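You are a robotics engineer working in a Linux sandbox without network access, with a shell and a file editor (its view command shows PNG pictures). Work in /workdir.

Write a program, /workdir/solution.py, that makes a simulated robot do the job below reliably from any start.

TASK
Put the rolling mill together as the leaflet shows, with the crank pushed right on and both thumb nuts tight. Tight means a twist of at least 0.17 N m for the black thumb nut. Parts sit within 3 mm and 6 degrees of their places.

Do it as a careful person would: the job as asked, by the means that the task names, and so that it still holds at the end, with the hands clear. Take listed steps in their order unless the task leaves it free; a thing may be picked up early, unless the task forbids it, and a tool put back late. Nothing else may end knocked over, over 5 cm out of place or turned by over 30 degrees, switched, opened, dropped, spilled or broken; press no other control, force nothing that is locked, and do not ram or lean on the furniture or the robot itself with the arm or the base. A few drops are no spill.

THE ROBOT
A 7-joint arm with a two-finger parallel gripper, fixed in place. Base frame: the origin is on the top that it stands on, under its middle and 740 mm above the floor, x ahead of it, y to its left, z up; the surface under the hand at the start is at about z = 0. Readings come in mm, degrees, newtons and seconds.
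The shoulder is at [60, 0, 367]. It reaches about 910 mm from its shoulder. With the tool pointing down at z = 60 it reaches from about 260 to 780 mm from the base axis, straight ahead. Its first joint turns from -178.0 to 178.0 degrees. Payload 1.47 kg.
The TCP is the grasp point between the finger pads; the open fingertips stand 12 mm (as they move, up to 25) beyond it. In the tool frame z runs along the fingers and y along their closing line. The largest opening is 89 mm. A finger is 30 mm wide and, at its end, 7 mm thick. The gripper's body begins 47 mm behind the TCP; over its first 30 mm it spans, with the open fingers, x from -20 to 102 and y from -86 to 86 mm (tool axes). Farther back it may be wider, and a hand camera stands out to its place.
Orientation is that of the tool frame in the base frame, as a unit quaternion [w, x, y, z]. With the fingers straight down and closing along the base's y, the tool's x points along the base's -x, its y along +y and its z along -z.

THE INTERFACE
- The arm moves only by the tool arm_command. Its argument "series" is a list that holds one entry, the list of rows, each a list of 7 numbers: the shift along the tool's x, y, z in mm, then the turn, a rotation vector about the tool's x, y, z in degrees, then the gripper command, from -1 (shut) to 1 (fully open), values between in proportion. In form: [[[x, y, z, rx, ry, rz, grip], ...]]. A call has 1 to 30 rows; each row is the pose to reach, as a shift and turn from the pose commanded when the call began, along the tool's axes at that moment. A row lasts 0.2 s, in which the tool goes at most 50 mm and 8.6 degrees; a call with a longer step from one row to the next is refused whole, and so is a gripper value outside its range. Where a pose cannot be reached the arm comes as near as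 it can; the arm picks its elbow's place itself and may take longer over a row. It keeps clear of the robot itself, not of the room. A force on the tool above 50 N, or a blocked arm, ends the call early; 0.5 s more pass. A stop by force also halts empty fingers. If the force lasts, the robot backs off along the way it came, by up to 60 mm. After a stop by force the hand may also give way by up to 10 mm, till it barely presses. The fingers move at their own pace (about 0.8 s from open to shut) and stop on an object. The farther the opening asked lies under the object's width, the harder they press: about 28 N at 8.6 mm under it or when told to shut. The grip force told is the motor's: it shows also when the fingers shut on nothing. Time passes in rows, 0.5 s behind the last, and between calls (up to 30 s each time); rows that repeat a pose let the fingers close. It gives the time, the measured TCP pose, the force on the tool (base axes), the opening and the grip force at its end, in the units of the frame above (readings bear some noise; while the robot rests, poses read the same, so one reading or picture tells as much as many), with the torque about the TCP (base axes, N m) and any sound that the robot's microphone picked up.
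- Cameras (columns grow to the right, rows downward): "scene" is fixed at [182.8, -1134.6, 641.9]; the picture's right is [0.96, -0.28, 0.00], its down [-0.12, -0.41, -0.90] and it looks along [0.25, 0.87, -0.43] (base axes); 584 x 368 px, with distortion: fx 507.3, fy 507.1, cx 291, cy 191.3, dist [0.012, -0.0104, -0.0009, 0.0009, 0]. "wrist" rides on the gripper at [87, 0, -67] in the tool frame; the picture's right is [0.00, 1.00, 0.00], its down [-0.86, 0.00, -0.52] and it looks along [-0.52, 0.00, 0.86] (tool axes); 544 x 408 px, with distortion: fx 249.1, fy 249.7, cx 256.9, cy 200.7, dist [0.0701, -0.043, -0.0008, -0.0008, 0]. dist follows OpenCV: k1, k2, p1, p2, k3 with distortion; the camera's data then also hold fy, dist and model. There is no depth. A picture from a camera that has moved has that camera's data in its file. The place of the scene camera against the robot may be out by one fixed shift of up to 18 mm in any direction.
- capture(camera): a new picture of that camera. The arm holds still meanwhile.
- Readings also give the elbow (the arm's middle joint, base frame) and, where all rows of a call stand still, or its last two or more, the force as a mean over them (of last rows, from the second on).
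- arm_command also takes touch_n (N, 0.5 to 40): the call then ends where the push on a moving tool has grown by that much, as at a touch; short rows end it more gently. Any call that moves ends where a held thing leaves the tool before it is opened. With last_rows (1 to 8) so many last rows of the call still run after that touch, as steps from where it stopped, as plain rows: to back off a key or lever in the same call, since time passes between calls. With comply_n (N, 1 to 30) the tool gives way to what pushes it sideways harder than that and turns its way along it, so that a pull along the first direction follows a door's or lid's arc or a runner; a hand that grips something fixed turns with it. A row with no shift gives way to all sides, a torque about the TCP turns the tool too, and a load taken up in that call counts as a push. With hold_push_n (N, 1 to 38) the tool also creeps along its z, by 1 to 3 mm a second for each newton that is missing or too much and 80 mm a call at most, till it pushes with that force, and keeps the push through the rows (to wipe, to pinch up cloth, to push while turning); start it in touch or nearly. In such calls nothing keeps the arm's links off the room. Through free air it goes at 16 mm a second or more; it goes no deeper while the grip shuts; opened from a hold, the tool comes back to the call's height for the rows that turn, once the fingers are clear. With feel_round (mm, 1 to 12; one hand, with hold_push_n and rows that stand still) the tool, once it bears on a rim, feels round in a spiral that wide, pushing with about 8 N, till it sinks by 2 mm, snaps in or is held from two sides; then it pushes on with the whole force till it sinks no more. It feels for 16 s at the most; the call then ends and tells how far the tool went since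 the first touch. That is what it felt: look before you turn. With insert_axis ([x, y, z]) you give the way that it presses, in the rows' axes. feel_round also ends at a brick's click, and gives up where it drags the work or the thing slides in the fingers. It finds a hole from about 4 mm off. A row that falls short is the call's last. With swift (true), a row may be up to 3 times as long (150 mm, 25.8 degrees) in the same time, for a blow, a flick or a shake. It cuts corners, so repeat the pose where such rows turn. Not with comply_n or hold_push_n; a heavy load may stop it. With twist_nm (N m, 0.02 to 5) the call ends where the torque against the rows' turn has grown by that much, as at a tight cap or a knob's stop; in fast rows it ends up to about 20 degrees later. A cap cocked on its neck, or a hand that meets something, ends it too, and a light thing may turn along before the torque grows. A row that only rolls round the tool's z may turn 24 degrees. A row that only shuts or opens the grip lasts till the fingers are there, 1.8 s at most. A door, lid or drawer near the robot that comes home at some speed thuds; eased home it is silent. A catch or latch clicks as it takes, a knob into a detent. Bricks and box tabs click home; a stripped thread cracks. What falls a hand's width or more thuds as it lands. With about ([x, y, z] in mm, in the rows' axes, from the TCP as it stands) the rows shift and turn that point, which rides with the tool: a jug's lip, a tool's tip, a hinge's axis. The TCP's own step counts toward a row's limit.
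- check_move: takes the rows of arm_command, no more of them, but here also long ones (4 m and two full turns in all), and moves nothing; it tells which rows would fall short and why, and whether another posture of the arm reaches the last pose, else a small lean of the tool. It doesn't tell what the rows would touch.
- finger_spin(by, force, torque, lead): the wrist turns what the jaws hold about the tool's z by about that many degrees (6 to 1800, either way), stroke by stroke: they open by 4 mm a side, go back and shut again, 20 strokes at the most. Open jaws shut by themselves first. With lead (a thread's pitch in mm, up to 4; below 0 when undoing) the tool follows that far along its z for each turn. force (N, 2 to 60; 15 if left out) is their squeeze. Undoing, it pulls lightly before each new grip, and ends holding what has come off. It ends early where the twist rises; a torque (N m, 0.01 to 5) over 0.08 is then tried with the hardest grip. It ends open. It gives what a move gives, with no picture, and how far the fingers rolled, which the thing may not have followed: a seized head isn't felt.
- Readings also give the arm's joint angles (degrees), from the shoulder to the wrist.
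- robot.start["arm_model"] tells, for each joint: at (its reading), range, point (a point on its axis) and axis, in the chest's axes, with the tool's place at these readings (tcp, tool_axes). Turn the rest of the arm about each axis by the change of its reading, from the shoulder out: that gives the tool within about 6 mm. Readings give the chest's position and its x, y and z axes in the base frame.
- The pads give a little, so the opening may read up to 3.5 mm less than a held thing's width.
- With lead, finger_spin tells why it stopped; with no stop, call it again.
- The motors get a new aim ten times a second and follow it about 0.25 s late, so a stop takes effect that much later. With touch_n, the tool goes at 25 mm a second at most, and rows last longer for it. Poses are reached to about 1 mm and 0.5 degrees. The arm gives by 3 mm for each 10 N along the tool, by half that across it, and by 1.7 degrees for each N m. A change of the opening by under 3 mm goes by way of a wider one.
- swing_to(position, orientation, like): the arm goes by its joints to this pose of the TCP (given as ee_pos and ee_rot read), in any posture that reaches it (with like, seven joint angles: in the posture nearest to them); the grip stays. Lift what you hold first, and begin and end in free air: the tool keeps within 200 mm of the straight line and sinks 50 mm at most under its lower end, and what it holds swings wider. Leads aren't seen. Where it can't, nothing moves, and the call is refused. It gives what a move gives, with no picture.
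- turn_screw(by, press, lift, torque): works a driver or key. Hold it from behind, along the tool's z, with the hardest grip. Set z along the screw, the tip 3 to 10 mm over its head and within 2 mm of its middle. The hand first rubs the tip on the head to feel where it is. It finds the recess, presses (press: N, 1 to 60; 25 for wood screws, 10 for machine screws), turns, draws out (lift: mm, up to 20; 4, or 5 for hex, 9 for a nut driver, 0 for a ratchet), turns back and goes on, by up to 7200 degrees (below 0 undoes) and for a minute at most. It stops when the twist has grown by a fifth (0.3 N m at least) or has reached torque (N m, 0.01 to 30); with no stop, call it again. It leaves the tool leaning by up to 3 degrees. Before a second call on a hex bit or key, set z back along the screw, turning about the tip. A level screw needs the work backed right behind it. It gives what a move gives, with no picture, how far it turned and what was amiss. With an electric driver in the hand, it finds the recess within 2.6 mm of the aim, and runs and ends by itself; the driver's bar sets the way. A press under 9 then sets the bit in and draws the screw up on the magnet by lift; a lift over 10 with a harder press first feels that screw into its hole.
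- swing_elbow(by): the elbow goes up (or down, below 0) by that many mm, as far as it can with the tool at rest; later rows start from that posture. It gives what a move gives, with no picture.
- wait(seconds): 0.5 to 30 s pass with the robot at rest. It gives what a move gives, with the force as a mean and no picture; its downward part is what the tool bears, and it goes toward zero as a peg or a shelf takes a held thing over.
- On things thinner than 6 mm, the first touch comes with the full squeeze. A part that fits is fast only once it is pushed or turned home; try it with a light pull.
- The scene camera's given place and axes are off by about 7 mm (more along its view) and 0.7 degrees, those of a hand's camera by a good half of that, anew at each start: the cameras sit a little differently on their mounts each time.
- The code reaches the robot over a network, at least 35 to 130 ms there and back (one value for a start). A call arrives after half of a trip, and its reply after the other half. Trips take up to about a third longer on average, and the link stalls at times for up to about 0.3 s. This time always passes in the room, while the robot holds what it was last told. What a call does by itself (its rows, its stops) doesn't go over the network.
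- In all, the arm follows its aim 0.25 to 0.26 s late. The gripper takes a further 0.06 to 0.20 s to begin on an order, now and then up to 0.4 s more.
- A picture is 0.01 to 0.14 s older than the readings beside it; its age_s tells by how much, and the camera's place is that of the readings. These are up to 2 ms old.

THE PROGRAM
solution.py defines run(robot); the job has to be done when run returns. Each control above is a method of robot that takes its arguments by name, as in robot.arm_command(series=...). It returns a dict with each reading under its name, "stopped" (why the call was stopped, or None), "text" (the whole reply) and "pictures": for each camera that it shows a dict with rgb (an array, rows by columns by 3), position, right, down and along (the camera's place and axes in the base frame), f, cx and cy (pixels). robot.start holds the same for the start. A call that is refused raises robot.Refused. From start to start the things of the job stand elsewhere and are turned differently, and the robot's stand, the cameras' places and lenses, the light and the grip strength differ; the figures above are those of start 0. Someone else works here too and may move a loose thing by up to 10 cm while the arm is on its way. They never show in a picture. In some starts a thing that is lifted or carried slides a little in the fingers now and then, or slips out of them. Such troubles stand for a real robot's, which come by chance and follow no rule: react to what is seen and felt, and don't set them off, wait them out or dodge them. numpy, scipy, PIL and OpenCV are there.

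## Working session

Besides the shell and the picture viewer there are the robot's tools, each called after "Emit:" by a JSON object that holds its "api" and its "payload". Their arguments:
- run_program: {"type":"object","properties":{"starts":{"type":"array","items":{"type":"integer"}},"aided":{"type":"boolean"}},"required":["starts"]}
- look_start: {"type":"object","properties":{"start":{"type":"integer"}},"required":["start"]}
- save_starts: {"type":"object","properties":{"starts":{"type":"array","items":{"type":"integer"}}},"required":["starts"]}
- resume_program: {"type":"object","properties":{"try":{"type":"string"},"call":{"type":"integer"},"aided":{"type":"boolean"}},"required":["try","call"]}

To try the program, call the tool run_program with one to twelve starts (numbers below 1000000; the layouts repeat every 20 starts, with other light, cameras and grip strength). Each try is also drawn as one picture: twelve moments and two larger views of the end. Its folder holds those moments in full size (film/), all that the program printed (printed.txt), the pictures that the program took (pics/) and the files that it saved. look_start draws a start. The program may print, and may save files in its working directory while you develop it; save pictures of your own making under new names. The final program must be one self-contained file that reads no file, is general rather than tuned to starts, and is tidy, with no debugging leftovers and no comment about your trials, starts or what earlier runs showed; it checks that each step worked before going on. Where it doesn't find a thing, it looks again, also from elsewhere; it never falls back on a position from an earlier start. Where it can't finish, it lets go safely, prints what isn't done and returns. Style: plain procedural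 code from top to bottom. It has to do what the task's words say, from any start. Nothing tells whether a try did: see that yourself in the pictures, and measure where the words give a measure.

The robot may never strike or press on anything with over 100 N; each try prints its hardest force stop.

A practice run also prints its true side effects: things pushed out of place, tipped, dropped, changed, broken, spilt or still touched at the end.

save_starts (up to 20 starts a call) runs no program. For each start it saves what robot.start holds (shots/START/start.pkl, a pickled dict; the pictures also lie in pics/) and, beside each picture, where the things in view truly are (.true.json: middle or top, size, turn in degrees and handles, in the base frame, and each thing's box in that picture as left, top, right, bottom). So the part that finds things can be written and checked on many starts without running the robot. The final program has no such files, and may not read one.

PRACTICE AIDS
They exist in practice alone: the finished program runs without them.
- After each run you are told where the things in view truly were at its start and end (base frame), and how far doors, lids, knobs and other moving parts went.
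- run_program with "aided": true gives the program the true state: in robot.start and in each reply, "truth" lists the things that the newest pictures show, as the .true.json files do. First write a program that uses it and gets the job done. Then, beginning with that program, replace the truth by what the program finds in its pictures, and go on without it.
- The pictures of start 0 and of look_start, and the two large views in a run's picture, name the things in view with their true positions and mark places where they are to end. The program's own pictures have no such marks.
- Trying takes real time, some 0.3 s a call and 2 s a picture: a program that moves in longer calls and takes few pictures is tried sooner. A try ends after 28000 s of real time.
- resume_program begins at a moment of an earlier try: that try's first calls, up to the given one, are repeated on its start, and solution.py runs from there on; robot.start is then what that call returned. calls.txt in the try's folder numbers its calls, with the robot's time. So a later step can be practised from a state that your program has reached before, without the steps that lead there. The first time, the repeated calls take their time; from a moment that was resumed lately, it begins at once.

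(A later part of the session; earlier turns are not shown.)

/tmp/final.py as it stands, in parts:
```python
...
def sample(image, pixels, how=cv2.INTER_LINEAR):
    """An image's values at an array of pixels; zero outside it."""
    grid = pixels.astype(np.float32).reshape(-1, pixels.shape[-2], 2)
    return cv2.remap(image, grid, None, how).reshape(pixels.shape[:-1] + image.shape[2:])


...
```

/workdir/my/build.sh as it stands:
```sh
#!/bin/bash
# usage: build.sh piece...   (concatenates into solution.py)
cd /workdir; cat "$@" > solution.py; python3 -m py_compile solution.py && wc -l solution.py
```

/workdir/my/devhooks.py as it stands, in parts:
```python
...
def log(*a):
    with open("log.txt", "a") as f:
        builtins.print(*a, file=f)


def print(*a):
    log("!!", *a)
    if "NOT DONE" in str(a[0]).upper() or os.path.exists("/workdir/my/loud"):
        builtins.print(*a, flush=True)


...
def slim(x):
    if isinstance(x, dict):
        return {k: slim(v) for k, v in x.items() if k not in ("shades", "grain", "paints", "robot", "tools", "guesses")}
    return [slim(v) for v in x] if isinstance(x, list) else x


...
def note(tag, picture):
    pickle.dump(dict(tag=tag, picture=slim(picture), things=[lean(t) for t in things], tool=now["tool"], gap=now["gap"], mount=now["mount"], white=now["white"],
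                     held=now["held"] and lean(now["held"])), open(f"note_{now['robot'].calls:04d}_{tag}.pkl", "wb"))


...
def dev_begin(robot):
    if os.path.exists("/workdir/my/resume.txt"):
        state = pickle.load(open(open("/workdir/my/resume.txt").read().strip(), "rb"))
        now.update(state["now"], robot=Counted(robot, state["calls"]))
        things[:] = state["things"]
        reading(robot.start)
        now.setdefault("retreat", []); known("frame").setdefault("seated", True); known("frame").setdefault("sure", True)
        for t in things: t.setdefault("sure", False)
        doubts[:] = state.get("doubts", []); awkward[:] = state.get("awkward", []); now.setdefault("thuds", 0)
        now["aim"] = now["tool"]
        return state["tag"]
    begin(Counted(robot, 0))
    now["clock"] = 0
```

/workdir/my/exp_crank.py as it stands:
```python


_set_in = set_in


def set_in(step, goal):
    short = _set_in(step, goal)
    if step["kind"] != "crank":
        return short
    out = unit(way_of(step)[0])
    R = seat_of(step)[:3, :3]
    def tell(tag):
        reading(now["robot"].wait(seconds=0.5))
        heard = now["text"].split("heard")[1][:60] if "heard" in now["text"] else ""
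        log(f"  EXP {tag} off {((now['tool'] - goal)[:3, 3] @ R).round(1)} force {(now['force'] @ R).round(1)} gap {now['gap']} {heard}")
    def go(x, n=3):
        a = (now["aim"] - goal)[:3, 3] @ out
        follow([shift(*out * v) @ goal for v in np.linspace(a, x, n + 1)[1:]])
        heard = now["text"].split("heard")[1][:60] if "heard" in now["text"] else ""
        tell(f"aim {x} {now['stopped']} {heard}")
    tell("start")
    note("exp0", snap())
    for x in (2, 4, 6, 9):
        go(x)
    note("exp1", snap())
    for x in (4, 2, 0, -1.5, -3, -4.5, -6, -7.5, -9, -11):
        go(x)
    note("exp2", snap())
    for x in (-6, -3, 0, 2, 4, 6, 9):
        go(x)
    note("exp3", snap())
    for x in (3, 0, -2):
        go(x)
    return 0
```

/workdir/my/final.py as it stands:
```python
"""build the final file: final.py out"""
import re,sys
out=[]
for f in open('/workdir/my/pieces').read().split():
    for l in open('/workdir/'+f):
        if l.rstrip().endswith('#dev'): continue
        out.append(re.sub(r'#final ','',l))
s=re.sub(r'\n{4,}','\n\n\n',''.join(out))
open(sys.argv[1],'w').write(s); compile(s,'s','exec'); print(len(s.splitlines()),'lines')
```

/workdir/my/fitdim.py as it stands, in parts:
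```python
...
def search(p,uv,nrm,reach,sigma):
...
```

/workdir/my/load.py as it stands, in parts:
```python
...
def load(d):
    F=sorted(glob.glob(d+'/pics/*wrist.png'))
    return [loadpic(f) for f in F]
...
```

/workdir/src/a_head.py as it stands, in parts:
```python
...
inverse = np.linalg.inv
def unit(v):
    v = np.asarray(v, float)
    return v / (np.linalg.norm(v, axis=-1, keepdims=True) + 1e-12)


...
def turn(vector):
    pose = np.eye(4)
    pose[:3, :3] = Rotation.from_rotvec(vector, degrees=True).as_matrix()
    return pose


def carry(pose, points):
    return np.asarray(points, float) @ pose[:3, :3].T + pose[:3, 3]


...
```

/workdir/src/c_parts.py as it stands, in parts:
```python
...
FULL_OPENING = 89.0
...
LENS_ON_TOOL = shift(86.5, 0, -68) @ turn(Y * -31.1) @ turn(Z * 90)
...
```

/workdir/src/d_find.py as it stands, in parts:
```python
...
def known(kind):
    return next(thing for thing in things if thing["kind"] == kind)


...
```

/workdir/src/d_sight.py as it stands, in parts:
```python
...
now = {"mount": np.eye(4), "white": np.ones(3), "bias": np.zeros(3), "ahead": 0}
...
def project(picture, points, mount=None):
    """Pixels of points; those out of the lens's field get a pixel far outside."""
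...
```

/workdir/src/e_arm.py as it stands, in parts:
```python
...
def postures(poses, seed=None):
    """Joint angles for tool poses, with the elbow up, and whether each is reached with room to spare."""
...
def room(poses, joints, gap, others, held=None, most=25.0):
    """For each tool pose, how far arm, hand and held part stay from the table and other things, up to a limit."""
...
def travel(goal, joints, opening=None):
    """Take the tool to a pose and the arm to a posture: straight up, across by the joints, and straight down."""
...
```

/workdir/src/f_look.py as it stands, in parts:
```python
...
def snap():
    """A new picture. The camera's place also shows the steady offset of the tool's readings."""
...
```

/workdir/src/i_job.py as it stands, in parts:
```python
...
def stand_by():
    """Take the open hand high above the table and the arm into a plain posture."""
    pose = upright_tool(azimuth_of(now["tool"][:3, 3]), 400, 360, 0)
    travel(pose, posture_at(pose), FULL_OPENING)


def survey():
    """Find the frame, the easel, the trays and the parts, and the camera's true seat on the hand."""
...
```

Emit:
{"api": "run_program", "payload": {"starts": [127,123]}}

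```text
start 127: the program crashed; ended at 48 s after 35 calls; force stops 0; side effects: none; picture: runs/039_start127/film.png
truly, at the start (base frame, mm): rolling mill frame middle [566.0, -20.0, 74.0], turned 121.0 degrees; bronze bearing block middle [493.0, -280.0, 24.0], turned -44.0 degrees; bronze bearing block middle [421.0, -430.0, 16.0], turned 81.0 degrees; bronze bearing block middle [356.0, -454.0, 16.0], turned -36.0 degrees; bronze bearing block middle [423.0, -79.0, 24.0], turned 45.0 degrees; long shaft roller middle [320.0, -113.0, 28.0], turned 45.0 degrees; steel pressure block middle [713.0, -86.0, 6.0], turned 84.0 degrees; grooved roller middle [356.0, -168.0, 28.0], turned 45.0 degrees; steel pressure block middle [457.0, -244.0, 14.0], turned -54.0 degrees; yellow gear guard middle [252.0, -313.0, 54.0], turned 179.0 degrees; mill top plate middle [667.0, 141.0, 28.0], turned -103.0 degrees; brass adjusting gear middle [751.0, 71.0, 21.0], turned 44.0 degrees; brass adjusting gear middle [812.0, 130.0, 21.0], turned 44.0 degrees; red adjusting handle middle [784.0, 312.0, 34.0], turned -86.0 degrees; rolling mill crank middle [854.0, 223.0, 37.0], turned -90.0 degrees; black thumb nut middle [670.0, -131.0, 8.0], turned 4.0 degrees
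truly, at the end (base frame, mm): rolling mill frame middle [566.0, -20.0, 74.0], turned 121.0 degrees; bronze bearing block middle [493.0, -280.0, 24.0], turned -44.0 degrees; bronze bearing block middle [421.0, -430.0, 16.0], turned 81.0 degrees; bronze bearing block middle [356.0, -454.0, 16.0], turned -36.0 degrees; bronze bearing block middle [423.0, -79.0, 24.0], turned 45.0 degrees; long shaft roller middle [320.0, -113.0, 28.0], turned 45.0 degrees; steel pressure block middle [713.0, -86.0, 6.0], turned 84.0 degrees; grooved roller middle [356.0, -168.0, 28.0], turned 45.0 degrees; steel pressure block middle [457.0, -244.0, 14.0], turned -54.0 degrees; yellow gear guard middle [252.0, -313.0, 54.0], turned 179.0 degrees; mill top plate middle [667.0, 141.0, 28.0], turned -103.0 degrees; brass adjusting gear middle [751.0, 71.0, 21.0], turned 44.0 degrees; brass adjusting gear middle [812.0, 130.0, 21.0], turned 44.0 degrees; red adjusting handle middle [784.0, 312.0, 34.0], turned -86.0 degrees; rolling mill crank middle [854.0, 223.0, 37.0], turned -90.0 degrees; black thumb nut middle [670.0, -131.0, 8.0], turned 4.0 degrees
Traceback (most recent call last):
  File "solution.py", line 2016, in run
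    save(16 - len(left))  #dev
    ~~~~^^^^^^^^^^^^^^^^
  File "solution.py", line 2108, in save
    pickle.dump(dict(now=slim(now), things=slim(things), calls=now["robot"].calls, tag=tag, doubts=slim(doubts), awkward=awkward), open(f"state_{tag}_{now['robot'].calls}.pkl", "wb"))
    ~~~~~~~~~~~^^^^^^^^^^^^^^^^^^^^^^^^^^^^^^^^^^^^^^^^^^^^^^^^^^^^^^^^^^^^^^^^^^^^^^^^^^^^^^^^^^^^^^^^^^^^^^^^^^^^^^^^^^^^^^^^^^^^^^^^^^^^^^^^^^^^^^^^^^^^^^^^^^^^^^^^^^^^^^^^^^^^^^^^
_pickle.PicklingError: Can't pickle <class '<run_path>.Trouble'>: import of module '<run_path>' failed

start 123: the program crashed; ended at 48 s after 35 calls; force stops 0; side effects: none; picture: runs/039_start123/film.png
truly, at the start (base frame, mm): rolling mill frame middle [513.0, 50.0, 74.0], turned 52.0 degrees; bronze bearing block middle [400.0, -374.0, 16.0], turned 31.0 degrees; bronze bearing block middle [339.0, -322.0, 24.0], turned -152.0 degrees; bronze bearing block middle [302.0, -255.0, 24.0], turned -158.0 degrees; bronze bearing block middle [512.0, -195.0, 24.0], turned -2.0 degrees; long shaft roller middle [289.0, -101.0, 28.0], turned 45.0 degrees; steel pressure block middle [478.0, -265.0, 12.0], turned -78.0 degrees; grooved roller middle [325.0, -157.0, 28.0], turned 45.0 degrees; steel pressure block middle [301.0, -396.0, 6.0], turned 117.0 degrees; yellow gear guard middle [542.0, -93.0, 54.0], turned -121.0 degrees; mill top plate middle [824.0, 271.0, 20.0], turned -153.0 degrees; brass adjusting gear middle [697.0, 110.0, 21.0], turned 45.0 degrees; brass adjusting gear middle [757.0, 170.0, 21.0], turned 45.0 degrees; red adjusting handle middle [652.0, -16.0, 26.0], turned 50.0 degrees; rolling mill crank middle [697.0, 424.0, 23.0], turned -73.0 degrees; black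 thumb nut middle [670.0, 46.0, 8.0], turned 125.0 degrees
truly, at the end (base frame, mm): rolling mill frame middle [513.0, 50.0, 74.0], turned 52.0 degrees; bronze bearing block middle [400.0, -374.0, 16.0], turned 31.0 degrees; bronze bearing block middle [339.0, -322.0, 24.0], turned -152.0 degrees; bronze bearing block middle [302.0, -255.0, 24.0], turned -158.0 degrees; bronze bearing block middle [512.0, -195.0, 24.0], turned -2.0 degrees; long shaft roller middle [289.0, -101.0, 28.0], turned 45.0 degrees; steel pressure block middle [478.0, -265.0, 12.0], turned -78.0 degrees; grooved roller middle [325.0, -157.0, 28.0], turned 45.0 degrees; steel pressure block middle [301.0, -396.0, 6.0], turned 117.0 degrees; yellow gear guard middle [542.0, -93.0, 54.0], turned -121.0 degrees; mill top plate middle [824.0, 271.0, 20.0], turned -153.0 degrees; brass adjusting gear middle [697.0, 110.0, 21.0], turned 45.0 degrees; brass adjusting gear middle [757.0, 170.0, 21.0], turned 45.0 degrees; red adjusting handle middle [652.0, -16.0, 26.0], turned 50.0 degrees; rolling mill crank middle [697.0, 424.0, 23.0], turned -73.0 degrees; black thumb nut middle [670.0, 46.0, 8.0], turned 125.0 degrees
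Traceback (most recent call last):
  File "solution.py", line 2016, in run
    save(16 - len(left))  #dev
    ~~~~^^^^^^^^^^^^^^^^
  File "solution.py", line 2108, in save
    pickle.dump(dict(now=slim(now), things=slim(things), calls=now["robot"].calls, tag=tag, doubts=slim(doubts), awkward=awkward), open(f"state_{tag}_{now['robot'].calls}.pkl", "wb"))
    ~~~~~~~~~~~^^^^^^^^^^^^^^^^^^^^^^^^^^^^^^^^^^^^^^^^^^^^^^^^^^^^^^^^^^^^^^^^^^^^^^^^^^^^^^^^^^^^^^^^^^^^^^^^^^^^^^^^^^^^^^^^^^^^^^^^^^^^^^^^^^^^^^^^^^^^^^^^^^^^^^^^^^^^^^^^^^^^^^^^
_pickle.PicklingError: Can't pickle <class '<run_path>.Trouble'>: import of module '<run_path>' failed
```

```bash
cd /workdir && rm -rf runs/039_* && sed -i 's/"paints", "robot", "tools"/"paints", "robot", "mishaps", "tools"/; s/now.update(state\["now"\], robot=Counted(robot, state\["calls"\]))/now.update(state["now"], robot=Counted(robot, state["calls"]), mishaps=(Trouble, robot.Refused, ValueError))/' my/devhooks.py && grep -c mishaps my/devhooks.py && my/build.sh $(cat my/pieces) my/devhooks.py my/exp_crank.py
```

```text
2
2157 solution.py
```

Emit:
{"api": "run_program", "payload": {"starts": [127,123]}}

```text
start 127: the program ran to its end; ended at 1033 s after 475 calls; force stops 0; side effects: none; picture: runs/040_start127/film.png
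truly, at the start (base frame, mm): rolling mill frame middle [566.0, -20.0, 74.0], turned 121.0 degrees; bronze bearing block middle [493.0, -280.0, 24.0], turned -44.0 degrees; bronze bearing block middle [421.0, -430.0, 16.0], turned 81.0 degrees; bronze bearing block middle [356.0, -454.0, 16.0], turned -36.0 degrees; bronze bearing block middle [423.0, -79.0, 24.0], turned 45.0 degrees; long shaft roller middle [320.0, -113.0, 28.0], turned 45.0 degrees; steel pressure block middle [713.0, -86.0, 6.0], turned 84.0 degrees; grooved roller middle [356.0, -168.0, 28.0], turned 45.0 degrees; steel pressure block middle [457.0, -244.0, 14.0], turned -54.0 degrees; yellow gear guard middle [252.0, -313.0, 54.0], turned 179.0 degrees; mill top plate middle [667.0, 141.0, 28.0], turned -103.0 degrees; brass adjusting gear middle [751.0, 71.0, 21.0], turned 44.0 degrees; brass adjusting gear middle [812.0, 130.0, 21.0], turned 44.0 degrees; red adjusting handle middle [784.0, 312.0, 34.0], turned -86.0 degrees; rolling mill crank middle [854.0, 223.0, 37.0], turned -90.0 degrees; black thumb nut middle [670.0, -131.0, 8.0], turned 4.0 degrees
truly, at the end (base frame, mm): rolling mill frame middle [566.0, -20.0, 74.0], turned 121.0 degrees; bronze bearing block middle [539.0, 27.0, 97.0], turned -59.0 degrees; bronze bearing block middle [539.0, 26.0, 66.0], turned 121.0 degrees; long shaft roller middle [555.0, -1.0, 66.0], turned 121.0 degrees; steel pressure block middle [579.0, -41.0, 118.0], turned 121.0 degrees; grooved roller middle [562.0, -12.0, 97.0], turned 121.0 degrees; steel pressure block middle [539.0, 28.0, 118.0], turned -59.0 degrees; yellow gear guard middle [590.0, -62.0, 66.0], turned 120.0 degrees; mill top plate middle [560.0, -8.0, 138.0], turned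 121.0 degrees; brass adjusting gear middle [581.0, -41.0, 141.0], turned 106.0 degrees; brass adjusting gear middle [539.0, 26.0, 141.0], turned 16.0 degrees; red adjusting handle middle [560.0, -8.0, 162.0], turned -59.0 degrees; rolling mill crank middle [518.0, 64.0, 47.0], turned 121.0 degrees; black thumb nut middle [504.0, 7.0, 143.0], turned -40.0 degrees; black thumb nut middle [614.0, -21.0, 143.0], turned 11.0 degrees; rolling mill leaflet middle [442.0, 253.0, 133.0], turned 36.0 degrees

start 123: the program ran to its end; ended at 1043 s after 461 calls; force stops 0; side effects: none; picture: runs/040_start123/film.png
truly, at the start (base frame, mm): rolling mill frame middle [513.0, 50.0, 74.0], turned 52.0 degrees; bronze bearing block middle [400.0, -374.0, 16.0], turned 31.0 degrees; bronze bearing block middle [339.0, -322.0, 24.0], turned -152.0 degrees; bronze bearing block middle [302.0, -255.0, 24.0], turned -158.0 degrees; bronze bearing block middle [512.0, -195.0, 24.0], turned -2.0 degrees; long shaft roller middle [289.0, -101.0, 28.0], turned 45.0 degrees; steel pressure block middle [478.0, -265.0, 12.0], turned -78.0 degrees; grooved roller middle [325.0, -157.0, 28.0], turned 45.0 degrees; steel pressure block middle [301.0, -396.0, 6.0], turned 117.0 degrees; yellow gear guard middle [542.0, -93.0, 54.0], turned -121.0 degrees; mill top plate middle [824.0, 271.0, 20.0], turned -153.0 degrees; brass adjusting gear middle [697.0, 110.0, 21.0], turned 45.0 degrees; brass adjusting gear middle [757.0, 170.0, 21.0], turned 45.0 degrees; red adjusting handle middle [652.0, -16.0, 26.0], turned 50.0 degrees; rolling mill crank middle [697.0, 424.0, 23.0], turned -73.0 degrees; black thumb nut middle [670.0, 46.0, 8.0], turned 125.0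 degrees
truly, at the end (base frame, mm): rolling mill frame middle [513.0, 50.0, 74.0], turned 52.0 degrees; steel pressure block middle [498.0, 30.0, 118.0], turned 52.0 degrees; yellow gear guard middle [484.0, 12.0, 66.0], turned 52.0 degrees; mill top plate middle [522.0, 63.0, 138.0], turned -127.0 degrees; brass adjusting gear middle [497.0, 31.0, 141.0], turned 23.0 degrees; brass adjusting gear middle [546.0, 95.0, 141.0], turned 23.0 degrees; red adjusting handle middle [521.0, 63.0, 162.0], turned 53.0 degrees; rolling mill crank middle [571.0, 127.0, 47.0], turned 53.0 degrees; black thumb nut middle [530.0, 6.0, 143.0], turned 59.0 degrees; black thumb nut middle [515.0, 118.0, 143.0], turned 34.0 degrees; rolling mill leaflet middle [343.0, 218.0, 133.0], turned 50.0 degrees; roller board middle [354.0, -177.0, 15.0], turned 45.0 degrees
```

```bash
cd /workdir && for s in 127 123; do echo == $s; tail -36 runs/040_start$s/log.txt | cut -c1-150; done
```

```text
== 127
 crank aside=False cost 2.8 lean 11 call 402 t=940
  confirm flat=True merit 0.72 moved 1.5 [1.5 1.7] tilt 0
  grasp off [ 0.7 -0.1 -0.5] gap 22.0 of 22 force [ 0.04  0.28 -0.15]
  closed 0.56 [-0.4  0.  -0. ] 0.0
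  grip 0.61 drop 0  
  frame merit 0.66 moved [ 2.2 -0.5] 1.2
   firm [0.  0.1] 0.0
  insert off [-1.3 -0.1 -0.5] True force [0.7 0.8 0.8] gap 22.0
  EXP start off [-1.   0.4 -0.5] force [-0.1 -0.1 -0.2] gap 22.0 
  EXP aim 2 None  off [2.  0.8 0.5] force [-0.4 -0.2 -0.9] gap 22.0 
  EXP aim 4 None  off [ 2.5 -0.3 -0.3] force [-0.1  0.6 -1. ] gap 22.0 
  EXP aim 6 None  off [ 5.5 -0.1 -0.5] force [ 0.4 -0.2  0. ] gap 22.0 
  EXP aim 9 None  off [ 8.4  0.9 -0.3] force [ 0.1 -0.3 -0.3] gap 22.0 
  EXP aim 4 None  off [ 4.1  0.1 -0.6] force [ 0.   0.6 -0.2] gap 22.0 
  EXP aim 2 None  off [ 1.8 -0.3 -0. ] force [ 0.2  0.3 -0.7] gap 22.0 
  EXP aim 0 None  off [0.2 0.8 0.8] force [ 0.2 -0.1 -2.5] gap 22.0 
  EXP aim -1.5 None  off [-1.   0.8  0.2] force [-0.2  0.1 -0.9] gap 22.0 
  EXP aim -3 None  off [-1.1  0.7  0.2] force [ 2.5  0.7 -1.1] gap 22.0 
  EXP aim -4.5 None  off [-1.2  0.2 -0.2] force [6.3 1.4 1. ] gap 22.0 
  EXP aim -6 None  off [-1.4 -0.1 -0.3] force [9.8 2.3 1.1] gap 22.0 
  EXP aim -7.5 None  off [-3.3 -0.1 -0.7] force [12.7  2.6  1.2] gap 22.0 
  EXP aim -9 None  off [-5.1 -0.2 -1. ] force [13.1  2.   1.2] gap 22.0 
  EXP aim -11 None  off [-7.6 -0.3 -0.7] force [14.5  1.4  0. ] gap 22.0 
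  EXP aim -6 None  off [-7.5 -0.2 -0.9] force [ 8.5  0.6 -0.6] gap 22.0 
  EXP aim -3 None  off [-7.3  0.3 -0.1] force [ 2.4 -0.8 -2.7] gap 22.0 
  EXP aim 0 None  off [-3.8  0.2  0.2] force [-0.8 -0.1 -2.8] gap 22.0 
  EXP aim 2 None  off [-0.6 -0.9  0.3] force [-0.4  1.  -2.7] gap 22.0 
  EXP aim 4 None  off [1.6 0.2 0.6] force [-0.5 -0.  -2.5] gap 22.0 
  EXP aim 6 None  off [ 4.5 -0.1  0.4] force [-0.5  0.  -2.4] gap 22.0 
  EXP aim 9 None  off [8.  0.7 0.9] force [ 0.2 -0.2 -2.5] gap 22.0 
  EXP aim 3 None  off [ 2.2 -0.2 -0.1] force [-0.1  0.1 -1.8] gap 22.0 
  EXP aim 0 None  off [-0.1 -0.2  0. ] force [ 0.2 -0.3 -0.6] gap 22.0 
  EXP aim -2 None  off [-1.3  0.1  0.1] force [-0.1  0.1 -2.4] gap 22.0 
  after merit 0.48 True
  sits [ 1.3 -0.8 -0. ] 1.2
  sits [-0.  0.  0.] 0.0
== 123
  grasp off [ 0.2 -0.2  0.2] gap 21.9 of 22 force [ 0.14  0.03 -0.24]
  closed 0.61 [-0.2  0.1 -0. ] 0.0
  grip 0.58 drop 0  
  frame merit 0.71 moved [ 0.3 -1.6] 1.6
   firm [ 0.1 -0.3] -0.1
  insert off [-0.6 -0.1  0.4] True force [ 0.5 -1.1 -0.7] gap 21.9
  EXP start off [-0.5 -0.1  0.6] force [ 1.2 -0.2 -2.4] gap 21.9 
  EXP aim 2 None  off [ 1.7 -0.8  0.7] force [-0.2 -0.1 -2.4] gap 21.9 
  EXP aim 4 None  off [ 3.6 -0.5  0.7] force [-0.4  0.1 -2.4] gap 21.9 
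  EXP aim 6 None  off [ 5.9  0.1 -0.1] force [ 0.3  0.1 -0.9] gap 21.9 
  EXP aim 9 None  off [ 8.7  0.  -0.5] force [ 0.1  0.2 -0.7] gap 21.9 
  EXP aim 4 None  off [ 5.1  0.1 -0.6] force [ 0.4 -0.7  0.1] gap 21.9 
  EXP aim 2 None  off [ 2.5  0.2 -0.5] force [-0.3 -0.2 -0.5] gap 21.9 
  EXP aim 0 None  off [-0.1 -0.1 -0.5] force [-0.2  0.  -0.9] gap 21.9 
  EXP aim -1.5 None  off [-0.5  0.5  0.4] force [ 2.4 -0.  -0.8] gap 21.9 
  EXP aim -3 None  off [-0.6  0.6  0.6] force [ 7.5 -2.3 -3.5] gap 21.9 
  EXP aim -4.5 None  off [-0.8  0.8  0.9] force [10.  -2.5 -4.7] gap 21.9 
  EXP aim -6 None  off [-1.   0.8  0.9] force [14.  -2.6 -4.6] gap 21.9 
  EXP aim -7.5 None  off [-1.3  0.9  0.9] force [16.6 -2.4 -5.7] gap 21.9 
  EXP aim -9 None  off [-3.   0.8  1.4] force [18.6 -3.  -4.7] gap 21.9 
  EXP aim -11 None  off [-7.1  0.5  1.7] force [17.  -1.3 -1.4] gap 21.9 
  EXP aim -6 None  off [-6.9  0.5  1.2] force [11.5  0.8  0.2] gap 21.9 
  EXP aim -3 None  off [-6.8  0.4  0.2] force [6.5 1.9 2.8] gap 21.9 
  EXP aim 0 None  off [-6.6 -0.7  0.4] force [1.1 1.2 3.4] gap 21.9 
  EXP aim 2 None  off [-4.  -1.7  0.3] force [-1.3  0.5  3.7] gap 21.9 
  EXP aim 4 None  off [-0.5 -1.2  0. ] force [-1.2  0.5  4.7] gap 21.9 
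  EXP aim 6 None  off [ 3.4 -1.1  0.2] force [-1.2 -0.1  4.2] gap 21.9 
  EXP aim 9 None  off [ 7.1 -0.9 -0.2] force [-1.3 -0.2  5.5] gap 21.9 
  EXP aim 3 None  off [ 3.4 -0.3  0.2] force [ 1.6 -0.3  4.5] gap 21.9 
  EXP aim 0 None  off [ 1.1 -0.6  0.2] force [1.5 0.4 4.1] gap 21.9 
  EXP aim -2 None  off [-1.4 -0.1  0.3] force [ 1.5 -0.3  4.4] gap 21.9 
  after merit 0.69 True
  sits [ 4.4 -0.5 -0.7] 1.1
  look 3 crank [568. 122.  48.] [('', 0.68, [570.0, 125.0, 47.0], 0), ('', 0.27, [572.0, 198.0, 14.0], 87)]
  sits [ 4.2  0.  -1.3] 0.4
  sits [ 0.  0. -0.] 0.0
```

```bash
cd /workdir; python3 - <<'E'
import glob,re
# every case in which the first look disagreed and a second look was taken
for f in sorted(glob.glob('runs/0[23]*/log.txt')):
    if int(f[5:8])<26: continue
    L=open(f).read().split('\n'); kind=None
    for i,l in enumerate(L):
        m=re.match(r' (\w[\w ]*?) (ROUGH )?aside=',l)
        if m: kind=m.group(1)
        if 'after merit' in l:
            nxt=[]
            for x in L[i+1:i+7]:
                if re.match(r'  (sits|look)|   stale',x): nxt.append(x.strip())
                else: break
            if any(x.startswith('look') for x in nxt) and 'True' in l:
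                lk=[x for x in nxt if x.startswith('look')][0]
                print(f[5:-8],kind,l.strip()[6:],'|',' '.join(x[5:] for x in nxt if x.startswith('sits'))[:75],'|',re.findall(r"\('\w*', ([\d.]+)",lk)[:1])
E
```

```text
026_start40 bearing merit 0.78 True | [0.  0.3 0.7] 1.3 [0. 0. 0.] 0.0 | ['0.67']
026_start40 pressure block merit 0.63 True | [ 0.  -0.3  0.1] 1.0 [ 0. -0. -0.] 0.0 | ['0.8']
026_start40 guard merit 0.65 True | [-0.1 -0.3 -0.5] 0.4 [-0.  0. -0.] 0.0 | ['0.79']
026_start41 bearing merit 0.75 True | [0.1 0.1 0.1] 0.4 [ 0. -0.  0.] 0.0 | ['0.75']
026_start41 guard merit 0.67 True | [ 0.4 -0.5  2.9] 0.8 [-0.2  1.3  0.5] 0.1 [0. 0. 0.] 0.0 | ['0.85']
026_start42 gear merit 0.68 True | [ 0.1 -0.7 -0.1] 0.7 [-0.  0.  0.] 0.0 | ['0.76']
026_start44 gear merit 0.73 True | [0.4 0.6 0.6] 0.3 [-0. -0. -0.] 0.0 | ['0.7']
028_start48 long roller merit 0.64 True | [ 0.4 -1.  -0.9] 0.2 [-0. -0. -0.] 0.0 | ['0.78']
028_start48 bearing merit 0.75 True | [-0.  -0.4  1. ] 1.9 [-0. -0. -0.] 0.0 | ['0.77']
028_start48 pressure block merit 0.65 True | [0.  0.2 0.2] 1.2 [-0. -0.  0.] 0.0 | ['0.8']
028_start49 bearing merit 0.67 True | [-0.3  0.3 -1.5] 0.7 [0. 0. 0.] 0.0 | ['0.71']
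028_start49 guard merit 0.70 True | [ 1.2 -0.7  3.5] 1.5 [ 0.5 -1.1  1. ] 0.7 [-0.  0.  0.] 0.0 | ['0.62']
028_start49 gear merit 0.67 True | [-0.7  0.3 -0.9] 0.9 [0. 0. 0.] 0.0 | ['0.68']
028_start52 bearing merit 0.79 True | [-0.3  0.3 -0.2] 1.2 [-0. -0.  0.] 0.0 | ['0.66']
028_start52 guard merit 0.93 True | [ 0.8 -0.2  1.1] 1.1 [0. 0. 0.] 0.0 | ['0.86']
028_start52 gear merit 0.73 True | [ 1.5 -0.   2.5] 0.6 [0.6 0.1 0.4] 0.4 [ 0. -0. -0.] 0.0 | ['0.72']
028_start53 guard merit 0.74 True | [ 0.   0.2 -0.5] 0.5 [0. 0. 0.] 0.0 | ['0.86']
028_start54 bearing merit 0.78 True | [ 0.1  0.6 -0.4] 1.8 [0. 0. 0.] 0.0 | ['0.71']
028_start54 bearing merit 0.87 True | [-0.4  0.6  0.7] 0.9 [-0.  0.  0.] 0.0 | ['0.52']
028_start55 bearing merit 0.77 True | [-0.6 -0.2  0. ] 0.8 [-0. -0. -0.] 0.0 | ['0.83']
028_start55 pressure block merit 0.78 True | [-0.3  0.2 -0.2] 0.3 [-0. -0.  0.] 0.0 | ['0.82']
028_start55 guard merit 0.69 True | [-0.4  0.1  1.9] 2.3 [-0. -0. -0.] 0.0 | ['0.81']
028_start60 pressure block merit 0.74 True | [ 0.6 -0.1 -0.2] 1.0 [-0. -0. -0.] 0.0 | ['0.84']
028_start60 guard merit 0.80 True | [ 0.3  0.1 -1.1] 0.4 [ 0.  0. -0.] 0.0 | ['0.86']
028_start60 gear merit 0.76 True | [ 0.1 -0.2 -0.5] 0.5 [0. 0. 0.] 0.0 | ['0.7']
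029_start43 bearing merit 0.68 True | [0.9 0.3 0.1] 2.0 [-0.  0.  0.] 0.0 | ['0.66']
029_start43 bearing merit 0.71 True | [-1.1  0.3 -0.3] 0.5 [-0.  0.  0.] 0.0 | ['0.63']
029_start43 grooved roller merit 0.52 True | [ 0.5 -0.6 -1.6] 0.5 [-0. -0.  0.] 0.0 | ['0.73']
029_start45 long roller merit 0.59 True | [ 0.9 -0.2 -0.7] 0.8 [0. 0. 0.] 0.0 | ['0.68']
029_start45 bearing merit 0.76 True | [ 0.5  0.3 -0.1] 1.8 [0. 0. 0.] 0.0 | ['0.75']
029_start45 pressure block merit 0.64 True | [ 0.  -0.  -0.5] 1.0 [ 0.  0. -0.] 0.0 | ['0.64']
029_start50 bearing merit 0.51 True | [ 1.2 -0.1  2.6] 0.7 [1.5 0.1 0.2] 0.7 [-0.  0. -0.] 0.0 | ['0.72']
029_start50 bearing merit 0.72 True | [-0.6  0.3 -0.5] 1.5 [-0.  0.  0.] 0.0 | ['0.71']
029_start50 guard merit 0.51 True | [-0.7 -0.3  2.9] 0.9 [0.3 1.1 0.7] 0.6 [ 0. -0.  0.] 0.0 | ['0.7']
029_start50 gear merit 0.63 True | [-0.8  0.2  0.1] 0.6 [-0. -0.  0.] 0.0 | ['0.59']
029_start51 bearing merit 0.76 True | [ 0.7 -0.1 -0.5] 0.8 [0. 0. 0.] 0.0 | ['0.74']
029_start51 bearing merit 0.65 True | [ 2.  -0.3  2.4] 3.0 [-0.1 -0.7  0.4] 1.0 [-0.  0.  0.] 0.0 | ['0.84']
029_start51 long roller merit 0.71 True | [ 0.2 -0.8 -0.6] 0.6 [ 0. -0.  0.] 0.0 | ['0.71']
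029_start51 bearing merit 0.71 True | [0.4 0.  0.9] 0.4 [-0.  0. -0.] 0.0 | ['0.77']
029_start51 gear merit 0.73 True | [-0.  -0.5  0.1] 0.3 [ 0. -0.  0.] 0.0 | ['0.73']
029_start58 bearing merit 0.71 True | [0.7 0.8 1.4] 1.7 [ 0. -0.  0.] 0.0 | ['0.59']
029_start58 bearing merit 0.68 True | [ 1.  -0.2 -0.1] 0.5 [-0. -0. -0.] 0.0 | ['0.56']
029_start58 grooved roller merit 0.58 True | [ 0.6 -0.2  2.3] 1.1 [0. 0. 0.] 0.0 | ['0.74']
029_start58 pressure block merit 0.53 True | [0.  0.  0.3] 1.4 [0. 0. 0.] 0.0 | ['0.74']
029_start58 pressure block merit 0.46 True | [ 0.4 -0.2  1.5] 1.2 [0. 0. 0.] 0.0 | ['0.93']
029_start58 gear merit 0.62 True | [ 0.5 -0.2 -0.1] 0.5 [0. 0. 0.] 0.0 | ['0.7']
029_start69 bearing merit 0.62 True | [-0.1  0.3 -0.1] 1.8 [-0. -0.  0.] 0.0 | ['0.67']
029_start69 gear merit 0.65 True | [ 0.1  0.5 -0.4] 0.7 [-0.  0.  0.] 0.0 | ['0.63']
029_start72 bearing merit 0.79 True | [ 0.6 -0.1 -0.5] 1.2 [0. 0. 0.] 0.0 | ['0.8']
029_start74 bearing merit 0.82 True | [ 0.4  0.4 -1. ] 0.7 [ 0.  0. -0.] 0.0 | ['0.72']
029_start74 handle merit 0.59 True | [-0.1  0.5  0.3] 1.1 [0. 0. 0.] 0.0 | []
030_start56 long roller merit 0.73 True | [ 0.9 -0.1 -0.9] 0.5 [-0. -0.  0.] 0.0 | ['0.67']
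030_start56 bearing merit 0.83 True | [-0.2  0.5 -0.2] 1.7 [-0.  0.  0.] 0.0 | ['0.77']
030_start56 pressure block merit 0.75 True | [-0.4 -0.  -1. ] 0.5 [-0. -0. -0.] 0.0 | ['0.84']
030_start59 bearing merit 0.39 True | [0.4 0.6 0.1] 1.2 [0. 0. 0.] 0.0 | ['0.79']
030_start59 long roller merit 0.71 True | [ 0.5 -0.7 -0.1] 2.0 [0. 0. 0.] 0.0 | ['0.75']
030_start59 bearing merit 0.91 True | [-0.3 -0.  -1.2] 0.8 [0. 0. 0.] 0.0 | ['0.73']
030_start59 nut merit 0.77 True | [-0.4 -0.1 -2.7] 1.0 [ 0.1 -0.   0.7] 1.0 [0. 0. 0.] 0.0 | ['0.84']
030_start59 handle merit 0.71 True | [ 1.  -0.5 -0.6] 1.2 [0. 0. 0.] 0.0 | ['0.79']
030_start61 bearing merit 0.70 True | [2.  0.1 2.9] 4.1 [-0.7 -0.1  0.1] 1.4 [-0.  0.  0.] 0.0 | ['0.82']
030_start61 bearing merit 0.74 True | [ 0.3 -0.4  0.7] 0.5 [-0.  0.  0.] 0.0 | ['0.78']
030_start61 gear merit 0.64 True | [-0.1  0.5  0.3] 0.9 [0. 0. 0.] 0.0 | ['0.76']
030_start64 bearing merit 0.69 True | [ 0.4 -0.4  0.3] 2.4 [-0.  0.  0.] 0.0 | ['0.27']
030_start64 gear merit 0.70 True | [-0.2  0.3 -0. ] 0.2 [0. 0. 0.] 0.0 | ['0.61']
030_start68 bearing merit 0.58 True | [-0.5 -0.1  3.6] 0.2 [-0.4  0.9 -0.3] 0.6 [ 0.  0. -0.] 0.0 | ['0.73']
030_start68 long roller merit 0.68 True | [ 0.6  0.1 -0.4] 0.6 [-0.  0. -0.] 0.0 | ['0.83']
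030_start68 bearing merit 0.71 True | [ 0.1 -0.2  0.5] 1.8 [ 0. -0.  0.] 0.0 | ['0.82']
030_start68 pressure block merit 0.66 True | [-0.1 -0.1 -0.1] 0.8 [ 0. -0.  0.] 0.0 | ['0.78']
030_start68 nut merit 0.77 True | [ 0.4  0.1 -3. ] 0.7 [ 0.3 -0.1  0.9] 1.0 [0. 0. 0.] 0.0 | ['0.82']
030_start80 pressure block merit 0.65 True | [ 0.5 -0.   0.2] 1.2 [-0.  0.  0.] 0.0 | ['0.85']
030_start80 guard merit 0.78 True | [ 0.1  0.  -0.7] 0.5 [ 0. -0.  0.] 0.0 | ['0.87']
030_start94 bearing merit 0.52 True | [-0.3 -0.1 -0.2] 1.0 [ 0. -0.  0.] 0.0 | ['0.7']
030_start94 long roller merit 0.64 True | [-1.6 -0.5 -0.7] 0.8 [-0.  0. -0.] 0.0 | ['0.65']
030_start94 bearing merit 0.61 True | [ 0.  -0.3 -0. ] 1.4 [0. 0. 0.] 0.0 | ['0.65']
030_start94 bearing merit 0.74 True | [ 0.5  0.8 -0.1] 1.7 [-0.  0. -0.] 0.0 | ['0.54']
030_start94 guard merit 0.88 True | [0.6 0.5 2.9] 1.6 [-0.3  0.6  1.3] 2.5 [ 0.  0. -0.] 0.0 | ['0.69']
030_start94 handle merit 0.56 True | [-0.5  0.1  0.2] 0.8 [ 0. -0. -0.] 0.0 | ['0.55']
033_start100 bearing merit 0.79 True | [1.3 0.6 0.3] 2.4 [-0.  0.  0.] 0.0 | ['0.78']
033_start100 pressure block merit 0.77 True | [ 0.3  0.1 -0.1] 0.9 [ 0.  0. -0.] 0.0 | ['0.83']
033_start100 guard merit 0.82 True | [ 0.3 -0.  -0.3] 0.4 [ 0. -0. -0.] 0.0 | ['0.82']
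033_start114 long roller merit 0.62 True | [ 0.6 -0.3 -0.9] 0.5 [ 0. -0.  0.] 0.0 | ['0.69']
033_start114 bearing merit 0.67 True | [0.2 0.2 0.3] 1.1 [ 0. -0. -0.] 0.0 | ['0.73']
033_start65 long roller merit 0.58 True | [-0.1  0.   0.1] 0.7 [ 0. -0.  0.] 0.0 | ['0.72']
033_start65 bearing merit 0.78 True | [0.3 0.4 0.3] 2.1 [ 0. -0.  0.] 0.0 | ['0.79']
033_start65 pressure block merit 0.70 True | [-0.4  0.   0.3] 0.6 [ 0. -0.  0.] 0.0 | ['0.78']
033_start73 grooved roller merit 0.66 True | [0.3 1.2 3. ] 2.4 [-0.9  1.5  0.4] 1.6 [ 0. -0.  0.] 0.0 | ['0.64']
033_start73 guard merit 0.78 True | [-0.9 -0.3  1.1] 1.1 [0. 0. 0.] 0.0 | ['0.83']
033_start75 bearing merit 0.71 True | [-0.4  0.2 -0.6] 1.0 [-0. -0.  0.] 0.0 | ['0.73']
033_start75 pressure block merit 0.72 True | [0.5 0.  0. ] 0.9 [0. 0. 0.] 0.0 | ['0.78']
033_start75 guard merit 0.82 True | [-0.3 -0.5  1.3] 0.8 [0. 0. 0.] 0.0 | ['0.79']
033_start76 bearing merit 0.74 True | [0.3 0.6 1. ] 1.4 [ 0. -0.  0.] 0.0 | ['0.77']
033_start76 pressure block merit 0.73 True | [-0.6 -0.1 -1.3] 0.4 [ 0. -0. -0.] 0.0 | ['0.78']
033_start76 handle merit 0.67 True | [-0.3 -0.4  0.6] 0.8 [0. 0. 0.] 0.0 | ['0.63']
033_start83 pressure block merit 0.68 True | [ 0.  -0.1  0.1] 1.2 [-0.  0. -0.] 0.0 | ['0.8']
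033_start83 handle merit 0.68 True | [ 0.  -0.1 -0. ] 0.3 [0. 0. 0.] 0.0 | ['0.76']
035_start73 gear merit 0.70 True | [-0.1 -0.9 -0.8] 0.1 [ 0. -0.  0.] 0.0 | ['0.67']
035_start73 gear merit 0.80 True | [ 0.8 -0.5 -0.2] 0.4 [ 0. -0.  0.] 0.0 | ['0.63']
036_start66 handle merit 0.66 True | [ 0.7 -0.1 -0.9] 0.8 [-0.  0.  0.] 0.0 | ['0.62']
036_start70 bearing merit 0.78 True | [ 0.3 -0.2  0.6] 1.2 [ 0. -0.  0.] 0.0 | ['0.77']
036_start89 long roller merit 0.63 True | [ 0.3 -0.7 -0.2] 0.2 [ 0. -0.  0.] 0.0 | ['0.7']
036_start89 bearing merit 0.78 True | [-0.5  0.   0.4] 2.1 [ 0. -0.  0.] 0.0 | ['0.82']
036_start89 gear merit 0.73 True | [-0.6  0.1  0.4] 0.2 [ 0. -0.  0.] 0.0 | ['0.69']
036_start89 gear merit 0.68 True | [-0.3  0.7  0.2] 0.6 [0. 0. 0.] 0.0 | ['0.67']
036_start92 bearing merit 0.63 True | [0.7 0.2 0.2] 1.6 [ 0. -0.  0.] 0.0 | ['0.65']
036_start92 bearing merit 0.76 True | [0.5 0.3 0.6] 1.5 [-0.  0.  0.] 0.0 | ['0.64']
036_start92 guard merit 0.75 True | [1.8 1.1 2.9] 2.3 [-0.3 -1.   1.4] 0.4 [-0. -0. -0.] 0.0 | ['0.7']
036_start92 gear merit 0.81 True | [ 0.5 -0.7  0.8] 0.9 [ 0. -0.  0.] 0.0 | ['0.57']
036_start93 guard merit 0.80 True | [-0.3  0.  -0.4] 0.5 [-0.  0.  0.] 0.0 | ['0.88']
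036_start95 pressure block merit 0.74 True | [ 0.1  0.2 -0.2] 0.9 [-0.  0. -0.] 0.0 | ['0.83']
036_start95 guard merit 0.56 True | [-0.5 -0.6  2.4] 2.2 [-0. -0. -0.] 0.0 | ['0.78']
037_start112 bearing merit 0.69 True | [-0.1  0.2  0.5] 1.0 [0. 0. 0.] 0.0 | ['0.74']
037_start112 bearing merit 0.75 True | [0.1 0.5 1.4] 1.6 [0. 0. 0.] 0.0 | ['0.61']
037_start112 pressure block merit 0.63 True | [-0.2 -0.2  0.2] 1.2 [-0.  0.  0.] 0.0 | ['0.77']
037_start112 guard merit 0.76 True | [1.5 1.  2.5] 1.8 [-0.5  0.7  1.5] 1.2 [-0.  0. -0.] 0.0 | ['0.77']
037_start112 gear merit 0.80 True | [ 0.5 -0.4  0.5] 1.0 [0. 0. 0.] 0.0 | ['0.61']
037_start84 pressure block merit 0.76 True | [-0.1 -0.1 -1.2] 0.9 [ 0. -0.  0.] 0.0 | ['0.65']
037_start84 gear merit 0.71 True | [ 0.1 -0.2 -0.5] 0.2 [-0.  0.  0.] 0.0 | ['0.69']
037_start88 pressure block merit 0.72 True | [-0.   0.1 -0. ] 1.2 [ 0. -0.  0.] 0.0 | ['0.8']
037_start88 pressure block merit 0.70 True | [-0.3 -0.1 -0.4] 1.0 [ 0.  0. -0.] 0.0 | ['0.72']
037_start88 nut merit 0.74 True | [ 0.2  0.1 -3.2] 1.1 [0.8 0.1 0.5] 1.6 [-0. -0.  0.] 0.0 | ['0.84']
037_start96 bearing merit 0.82 True | [ 0.2  0.3 -0.2] 1.6 [-0.  0.  0.] 0.0 | ['0.74']
037_start96 pressure block merit 0.69 True | [-0.5 -0.3 -1. ] 0.8 [-0.  0.  0.] 0.0 | ['0.74']
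037_start98 bearing merit 0.78 True | [ 0.  -0.2 -0. ] 1.4 [0. 0. 0.] 0.0 | ['0.72']
037_start98 grooved roller merit 0.64 True | [ 0.5 -0.9 -0.1] 0.1 [0. 0. 0.] 0.0 | ['0.75']
037_start98 pressure block merit 0.67 True | [ 0.5  0.  -0. ] 1.7 [-0.  0.  0.] 0.0 | ['0.86']
037_start98 pressure block merit 0.70 True | [0.2 0.1 0.1] 1.0 [-0.  0.  0.] 0.0 | ['0.92']
037_start98 gear merit 0.75 True | [-0.1  0.1 -0. ] 0.4 [0. 0. 0.] 0.0 | ['0.67']
037_start99 guard merit 0.91 True | [1.  0.2 2.7] 1.4 [-0.6  0.9  0.1] 0.6 [ 0. -0. -0.] 0.0 | ['0.83']
037_start99 handle merit 0.69 True | [ 0.7 -0.6 -0.9] 0.8 [ 0. -0.  0.] 0.0 | ['0.77']
```

```bash
cd /workdir && python3 - <<'E'
import glob,re,numpy as np
off=[];mer=[];sit=[];n=0
for f in sorted(glob.glob('runs/0[23]*/log.txt')):
    if int(f[5:8])<26: continue
    t=open(f).read(); i=t.rfind(' crank aside=False')
    if i<0: continue
    t=t[i:]
    m=re.search(r'insert off \[\s*(\S+)',t); a=re.search(r'after merit (\S+) \w+\n  sits \[\s*(\S+)',t)
    if m and a: off.append(float(m.group(1))); mer.append(float(a.group(1))); sit.append(float(a.group(2))); n+=('feel' in t)
    else: print(f,t[-200:])
for v in (off,mer,sit): print(len(v),np.percentile(v,[0,5,25,50,75,95,100]).round(2))
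print(n)
E
```

```text
runs/028_start49/log.txt 
!! crank: no free view
  leads crank []
  leads crank [(0.48, [1038.0, 195.0, 43.0], 36), (0.38, [1048.0, 177.0, 50.0], 172)]
!! crank: no free view
!! Not done: crank (the crank couldn't be fitted)

42 [-4.4  -2.2  -1.78 -1.3  -0.82  0.1   0.7 ]
42 [0.43 0.51 0.55 0.62 0.67 0.72 0.76]
42 [-1.8  -1.69 -1.27 -0.7  -0.2   0.48  0.7 ]
0
```

```bash
cd /workdir && cat > my/exp_leaf.py <<'E'


def run(robot):
    dev_begin(robot)
    survey()
    E = known("easel")["pose"]
    known("easel")["kind"] = "leaflet"
    up, n = E[:3, :3] @ (0, .494, .869), E[:3, :3] @ (0, -.869, .494)
    rng = np.random.default_rng(0)
    now["opening"] = FULL_OPENING
    for x in (156, 52, -52):
        target = carry(E, (x, 0, 4)) + 52 * up
        N = 6000
        d = unit(n + rng.normal(size=(N, 3)) * .35)
        dist = rng.uniform(80, 150, N)
        eye = target + d * dist[:, None]
        poses, costs = [], []
        for e, dd, r in zip(eye, d, dist):
            L = np.eye(4); L[:3, 3] = e
            xx = unit(np.cross(rng.normal(size=3), -dd)); L[:3, :3] = np.transpose([xx, np.cross(-dd, xx), -dd])
            off = rng.uniform(0, 22)
            L = L @ turn(X * -off)
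            T = L @ inverse(LENS_ON_TOOL)
            if T[2, 2] < -0.3:
                poses.append(T); costs.append(r / (dd @ n) * np.cos(np.radians(off)))
        poses, costs = np.array(poses), np.array(costs)
        joints, ok = postures(poses)
        ok &= room(poses, joints, FULL_OPENING, things) > 9
        done = 0
        for k in np.flatnonzero(ok)[np.argsort(costs[ok])][:12]:
            try:
                travel(poses[k], joints[k])
            except Trouble as t:
                log(t); continue
            p = snap(); note(f"leaf{x}", p); log(x, costs[k], project(p, target[None]))
            done += 1
            if done == 3: break
    stand_by()
E
my/build.sh $(cat my/pieces) my/devhooks.py my/exp_leaf.py
```

```text
2161 solution.py
```

Emit:
{"api": "run_program", "payload": {"starts": [127]}}

```text
start 127: the program ran to its end; ended at 133 s after 74 calls; force stops 0; side effects: none; picture: runs/041_start127/film.png
truly, at the start (base frame, mm): rolling mill frame middle [566.0, -20.0, 74.0], turned 121.0 degrees; bronze bearing block middle [493.0, -280.0, 24.0], turned -44.0 degrees; bronze bearing block middle [421.0, -430.0, 16.0], turned 81.0 degrees; bronze bearing block middle [356.0, -454.0, 16.0], turned -36.0 degrees; bronze bearing block middle [423.0, -79.0, 24.0], turned 45.0 degrees; long shaft roller middle [320.0, -113.0, 28.0], turned 45.0 degrees; steel pressure block middle [713.0, -86.0, 6.0], turned 84.0 degrees; grooved roller middle [356.0, -168.0, 28.0], turned 45.0 degrees; steel pressure block middle [457.0, -244.0, 14.0], turned -54.0 degrees; yellow gear guard middle [252.0, -313.0, 54.0], turned 179.0 degrees; mill top plate middle [667.0, 141.0, 28.0], turned -103.0 degrees; brass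 adjusting gear middle [751.0, 71.0, 21.0], turned 44.0 degrees; brass adjusting gear middle [812.0, 130.0, 21.0], turned 44.0 degrees; red adjusting handle middle [784.0, 312.0, 34.0], turned -86.0 degrees; rolling mill crank middle [854.0, 223.0, 37.0], turned -90.0 degrees; black thumb nut middle [670.0, -131.0, 8.0], turned 4.0 degrees
truly, at the end (base frame, mm): rolling mill frame middle [566.0, -20.0, 74.0], turned 121.0 degrees; bronze bearing block middle [493.0, -280.0, 24.0], turned -44.0 degrees; bronze bearing block middle [421.0, -430.0, 16.0], turned 81.0 degrees; bronze bearing block middle [356.0, -454.0, 16.0], turned -36.0 degrees; bronze bearing block middle [423.0, -79.0, 24.0], turned 45.0 degrees; long shaft roller middle [320.0, -113.0, 28.0], turned 45.0 degrees; steel pressure block middle [713.0, -86.0, 6.0], turned 84.0 degrees; grooved roller middle [356.0, -168.0, 28.0], turned 45.0 degrees; steel pressure block middle [457.0, -244.0, 14.0], turned -54.0 degrees; yellow gear guard middle [252.0, -313.0, 54.0], turned 179.0 degrees; mill top plate middle [667.0, 141.0, 28.0], turned -103.0 degrees; brass adjusting gear middle [751.0, 71.0, 21.0], turned 44.0 degrees; brass adjusting gear middle [812.0, 130.0, 21.0], turned 44.0 degrees; red adjusting handle middle [784.0, 312.0, 34.0], turned -86.0 degrees; rolling mill crank middle [854.0, 223.0, 37.0], turned -90.0 degrees; black thumb nut middle [670.0, -131.0, 8.0], turned 4.0 degrees
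```

```bash
cd /workdir && python3 my/final.py solution.py && cat runs/041_start127/log.txt | tail -12 && cat > my/leaf.py <<'E'
exec(open('my/dev.py').read())
N=[pickle.load(open(f,'rb')) for f in sorted(glob.glob('runs/041_start127/note_*leaf*'))]
now['mount']=N[0]['mount']
E=[t for t in N[0]['things'] if t['kind']=='leaflet'][0]['pose']
up=E[:3,:3]@(0,.494,.869); right=E[:3,0]
def rect(n,x0,sc=5,w=56,h=56):
    p=n['picture']; u,v=np.meshgrid(np.arange(-w,w,1/sc),np.arange(h,-h,-1/sc))
    W=carry(E,(x0,0,4))+52*up+u[...,None]*right+v[...,None]*up
    return sample(p['rgb'],project(p,W),cv2.INTER_CUBIC)[...,::-1]
if __name__=='__main__':
    ims=[rect(n,int(n['tag'][4:]),3.6) for n in N[::3]]
    cv2.imwrite('my/t.png',np.hstack(ims[::-1]))
E
python3 my/leaf.py
```

```text
1964 lines
156 88.86390099071664 [[257.55512969 110.8095804 ]]
LATE [4.2 0.3] [  6.  89.   9.  25.  48. 103.  62.] [  7.  87.   4.  29.  52. 103.  60.]
156 89.29768005377132 [[255.16356898 117.74308962]]
156 90.8320141176065 [[261.88758415 117.5687799 ]]
LATE [4.1 0.2] [ 0. 61.  6. 77. 37. 98. -7.] [  2.  61.   2.  76.  39. 100.  -8.]
52 89.6629895362795 [[258.75098081 102.73346022]]
52 91.53823537837945 [[245.11658893 100.54977735]]
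52 94.41596407300989 [[249.26523948 113.17074081]]
-52 103.69552102948929 [[257.67765953  96.2523197 ]]
LATE [4.1 0.2] [ 4. 46.  3. 96. 37. 79. 86.] [ 5. 47.  2. 96. 37. 80. 85.]
-52 104.54831725113404 [[255.99444674 102.30611691]]
-52 109.27474459863895 [[258.80670475  91.67378907]]
```

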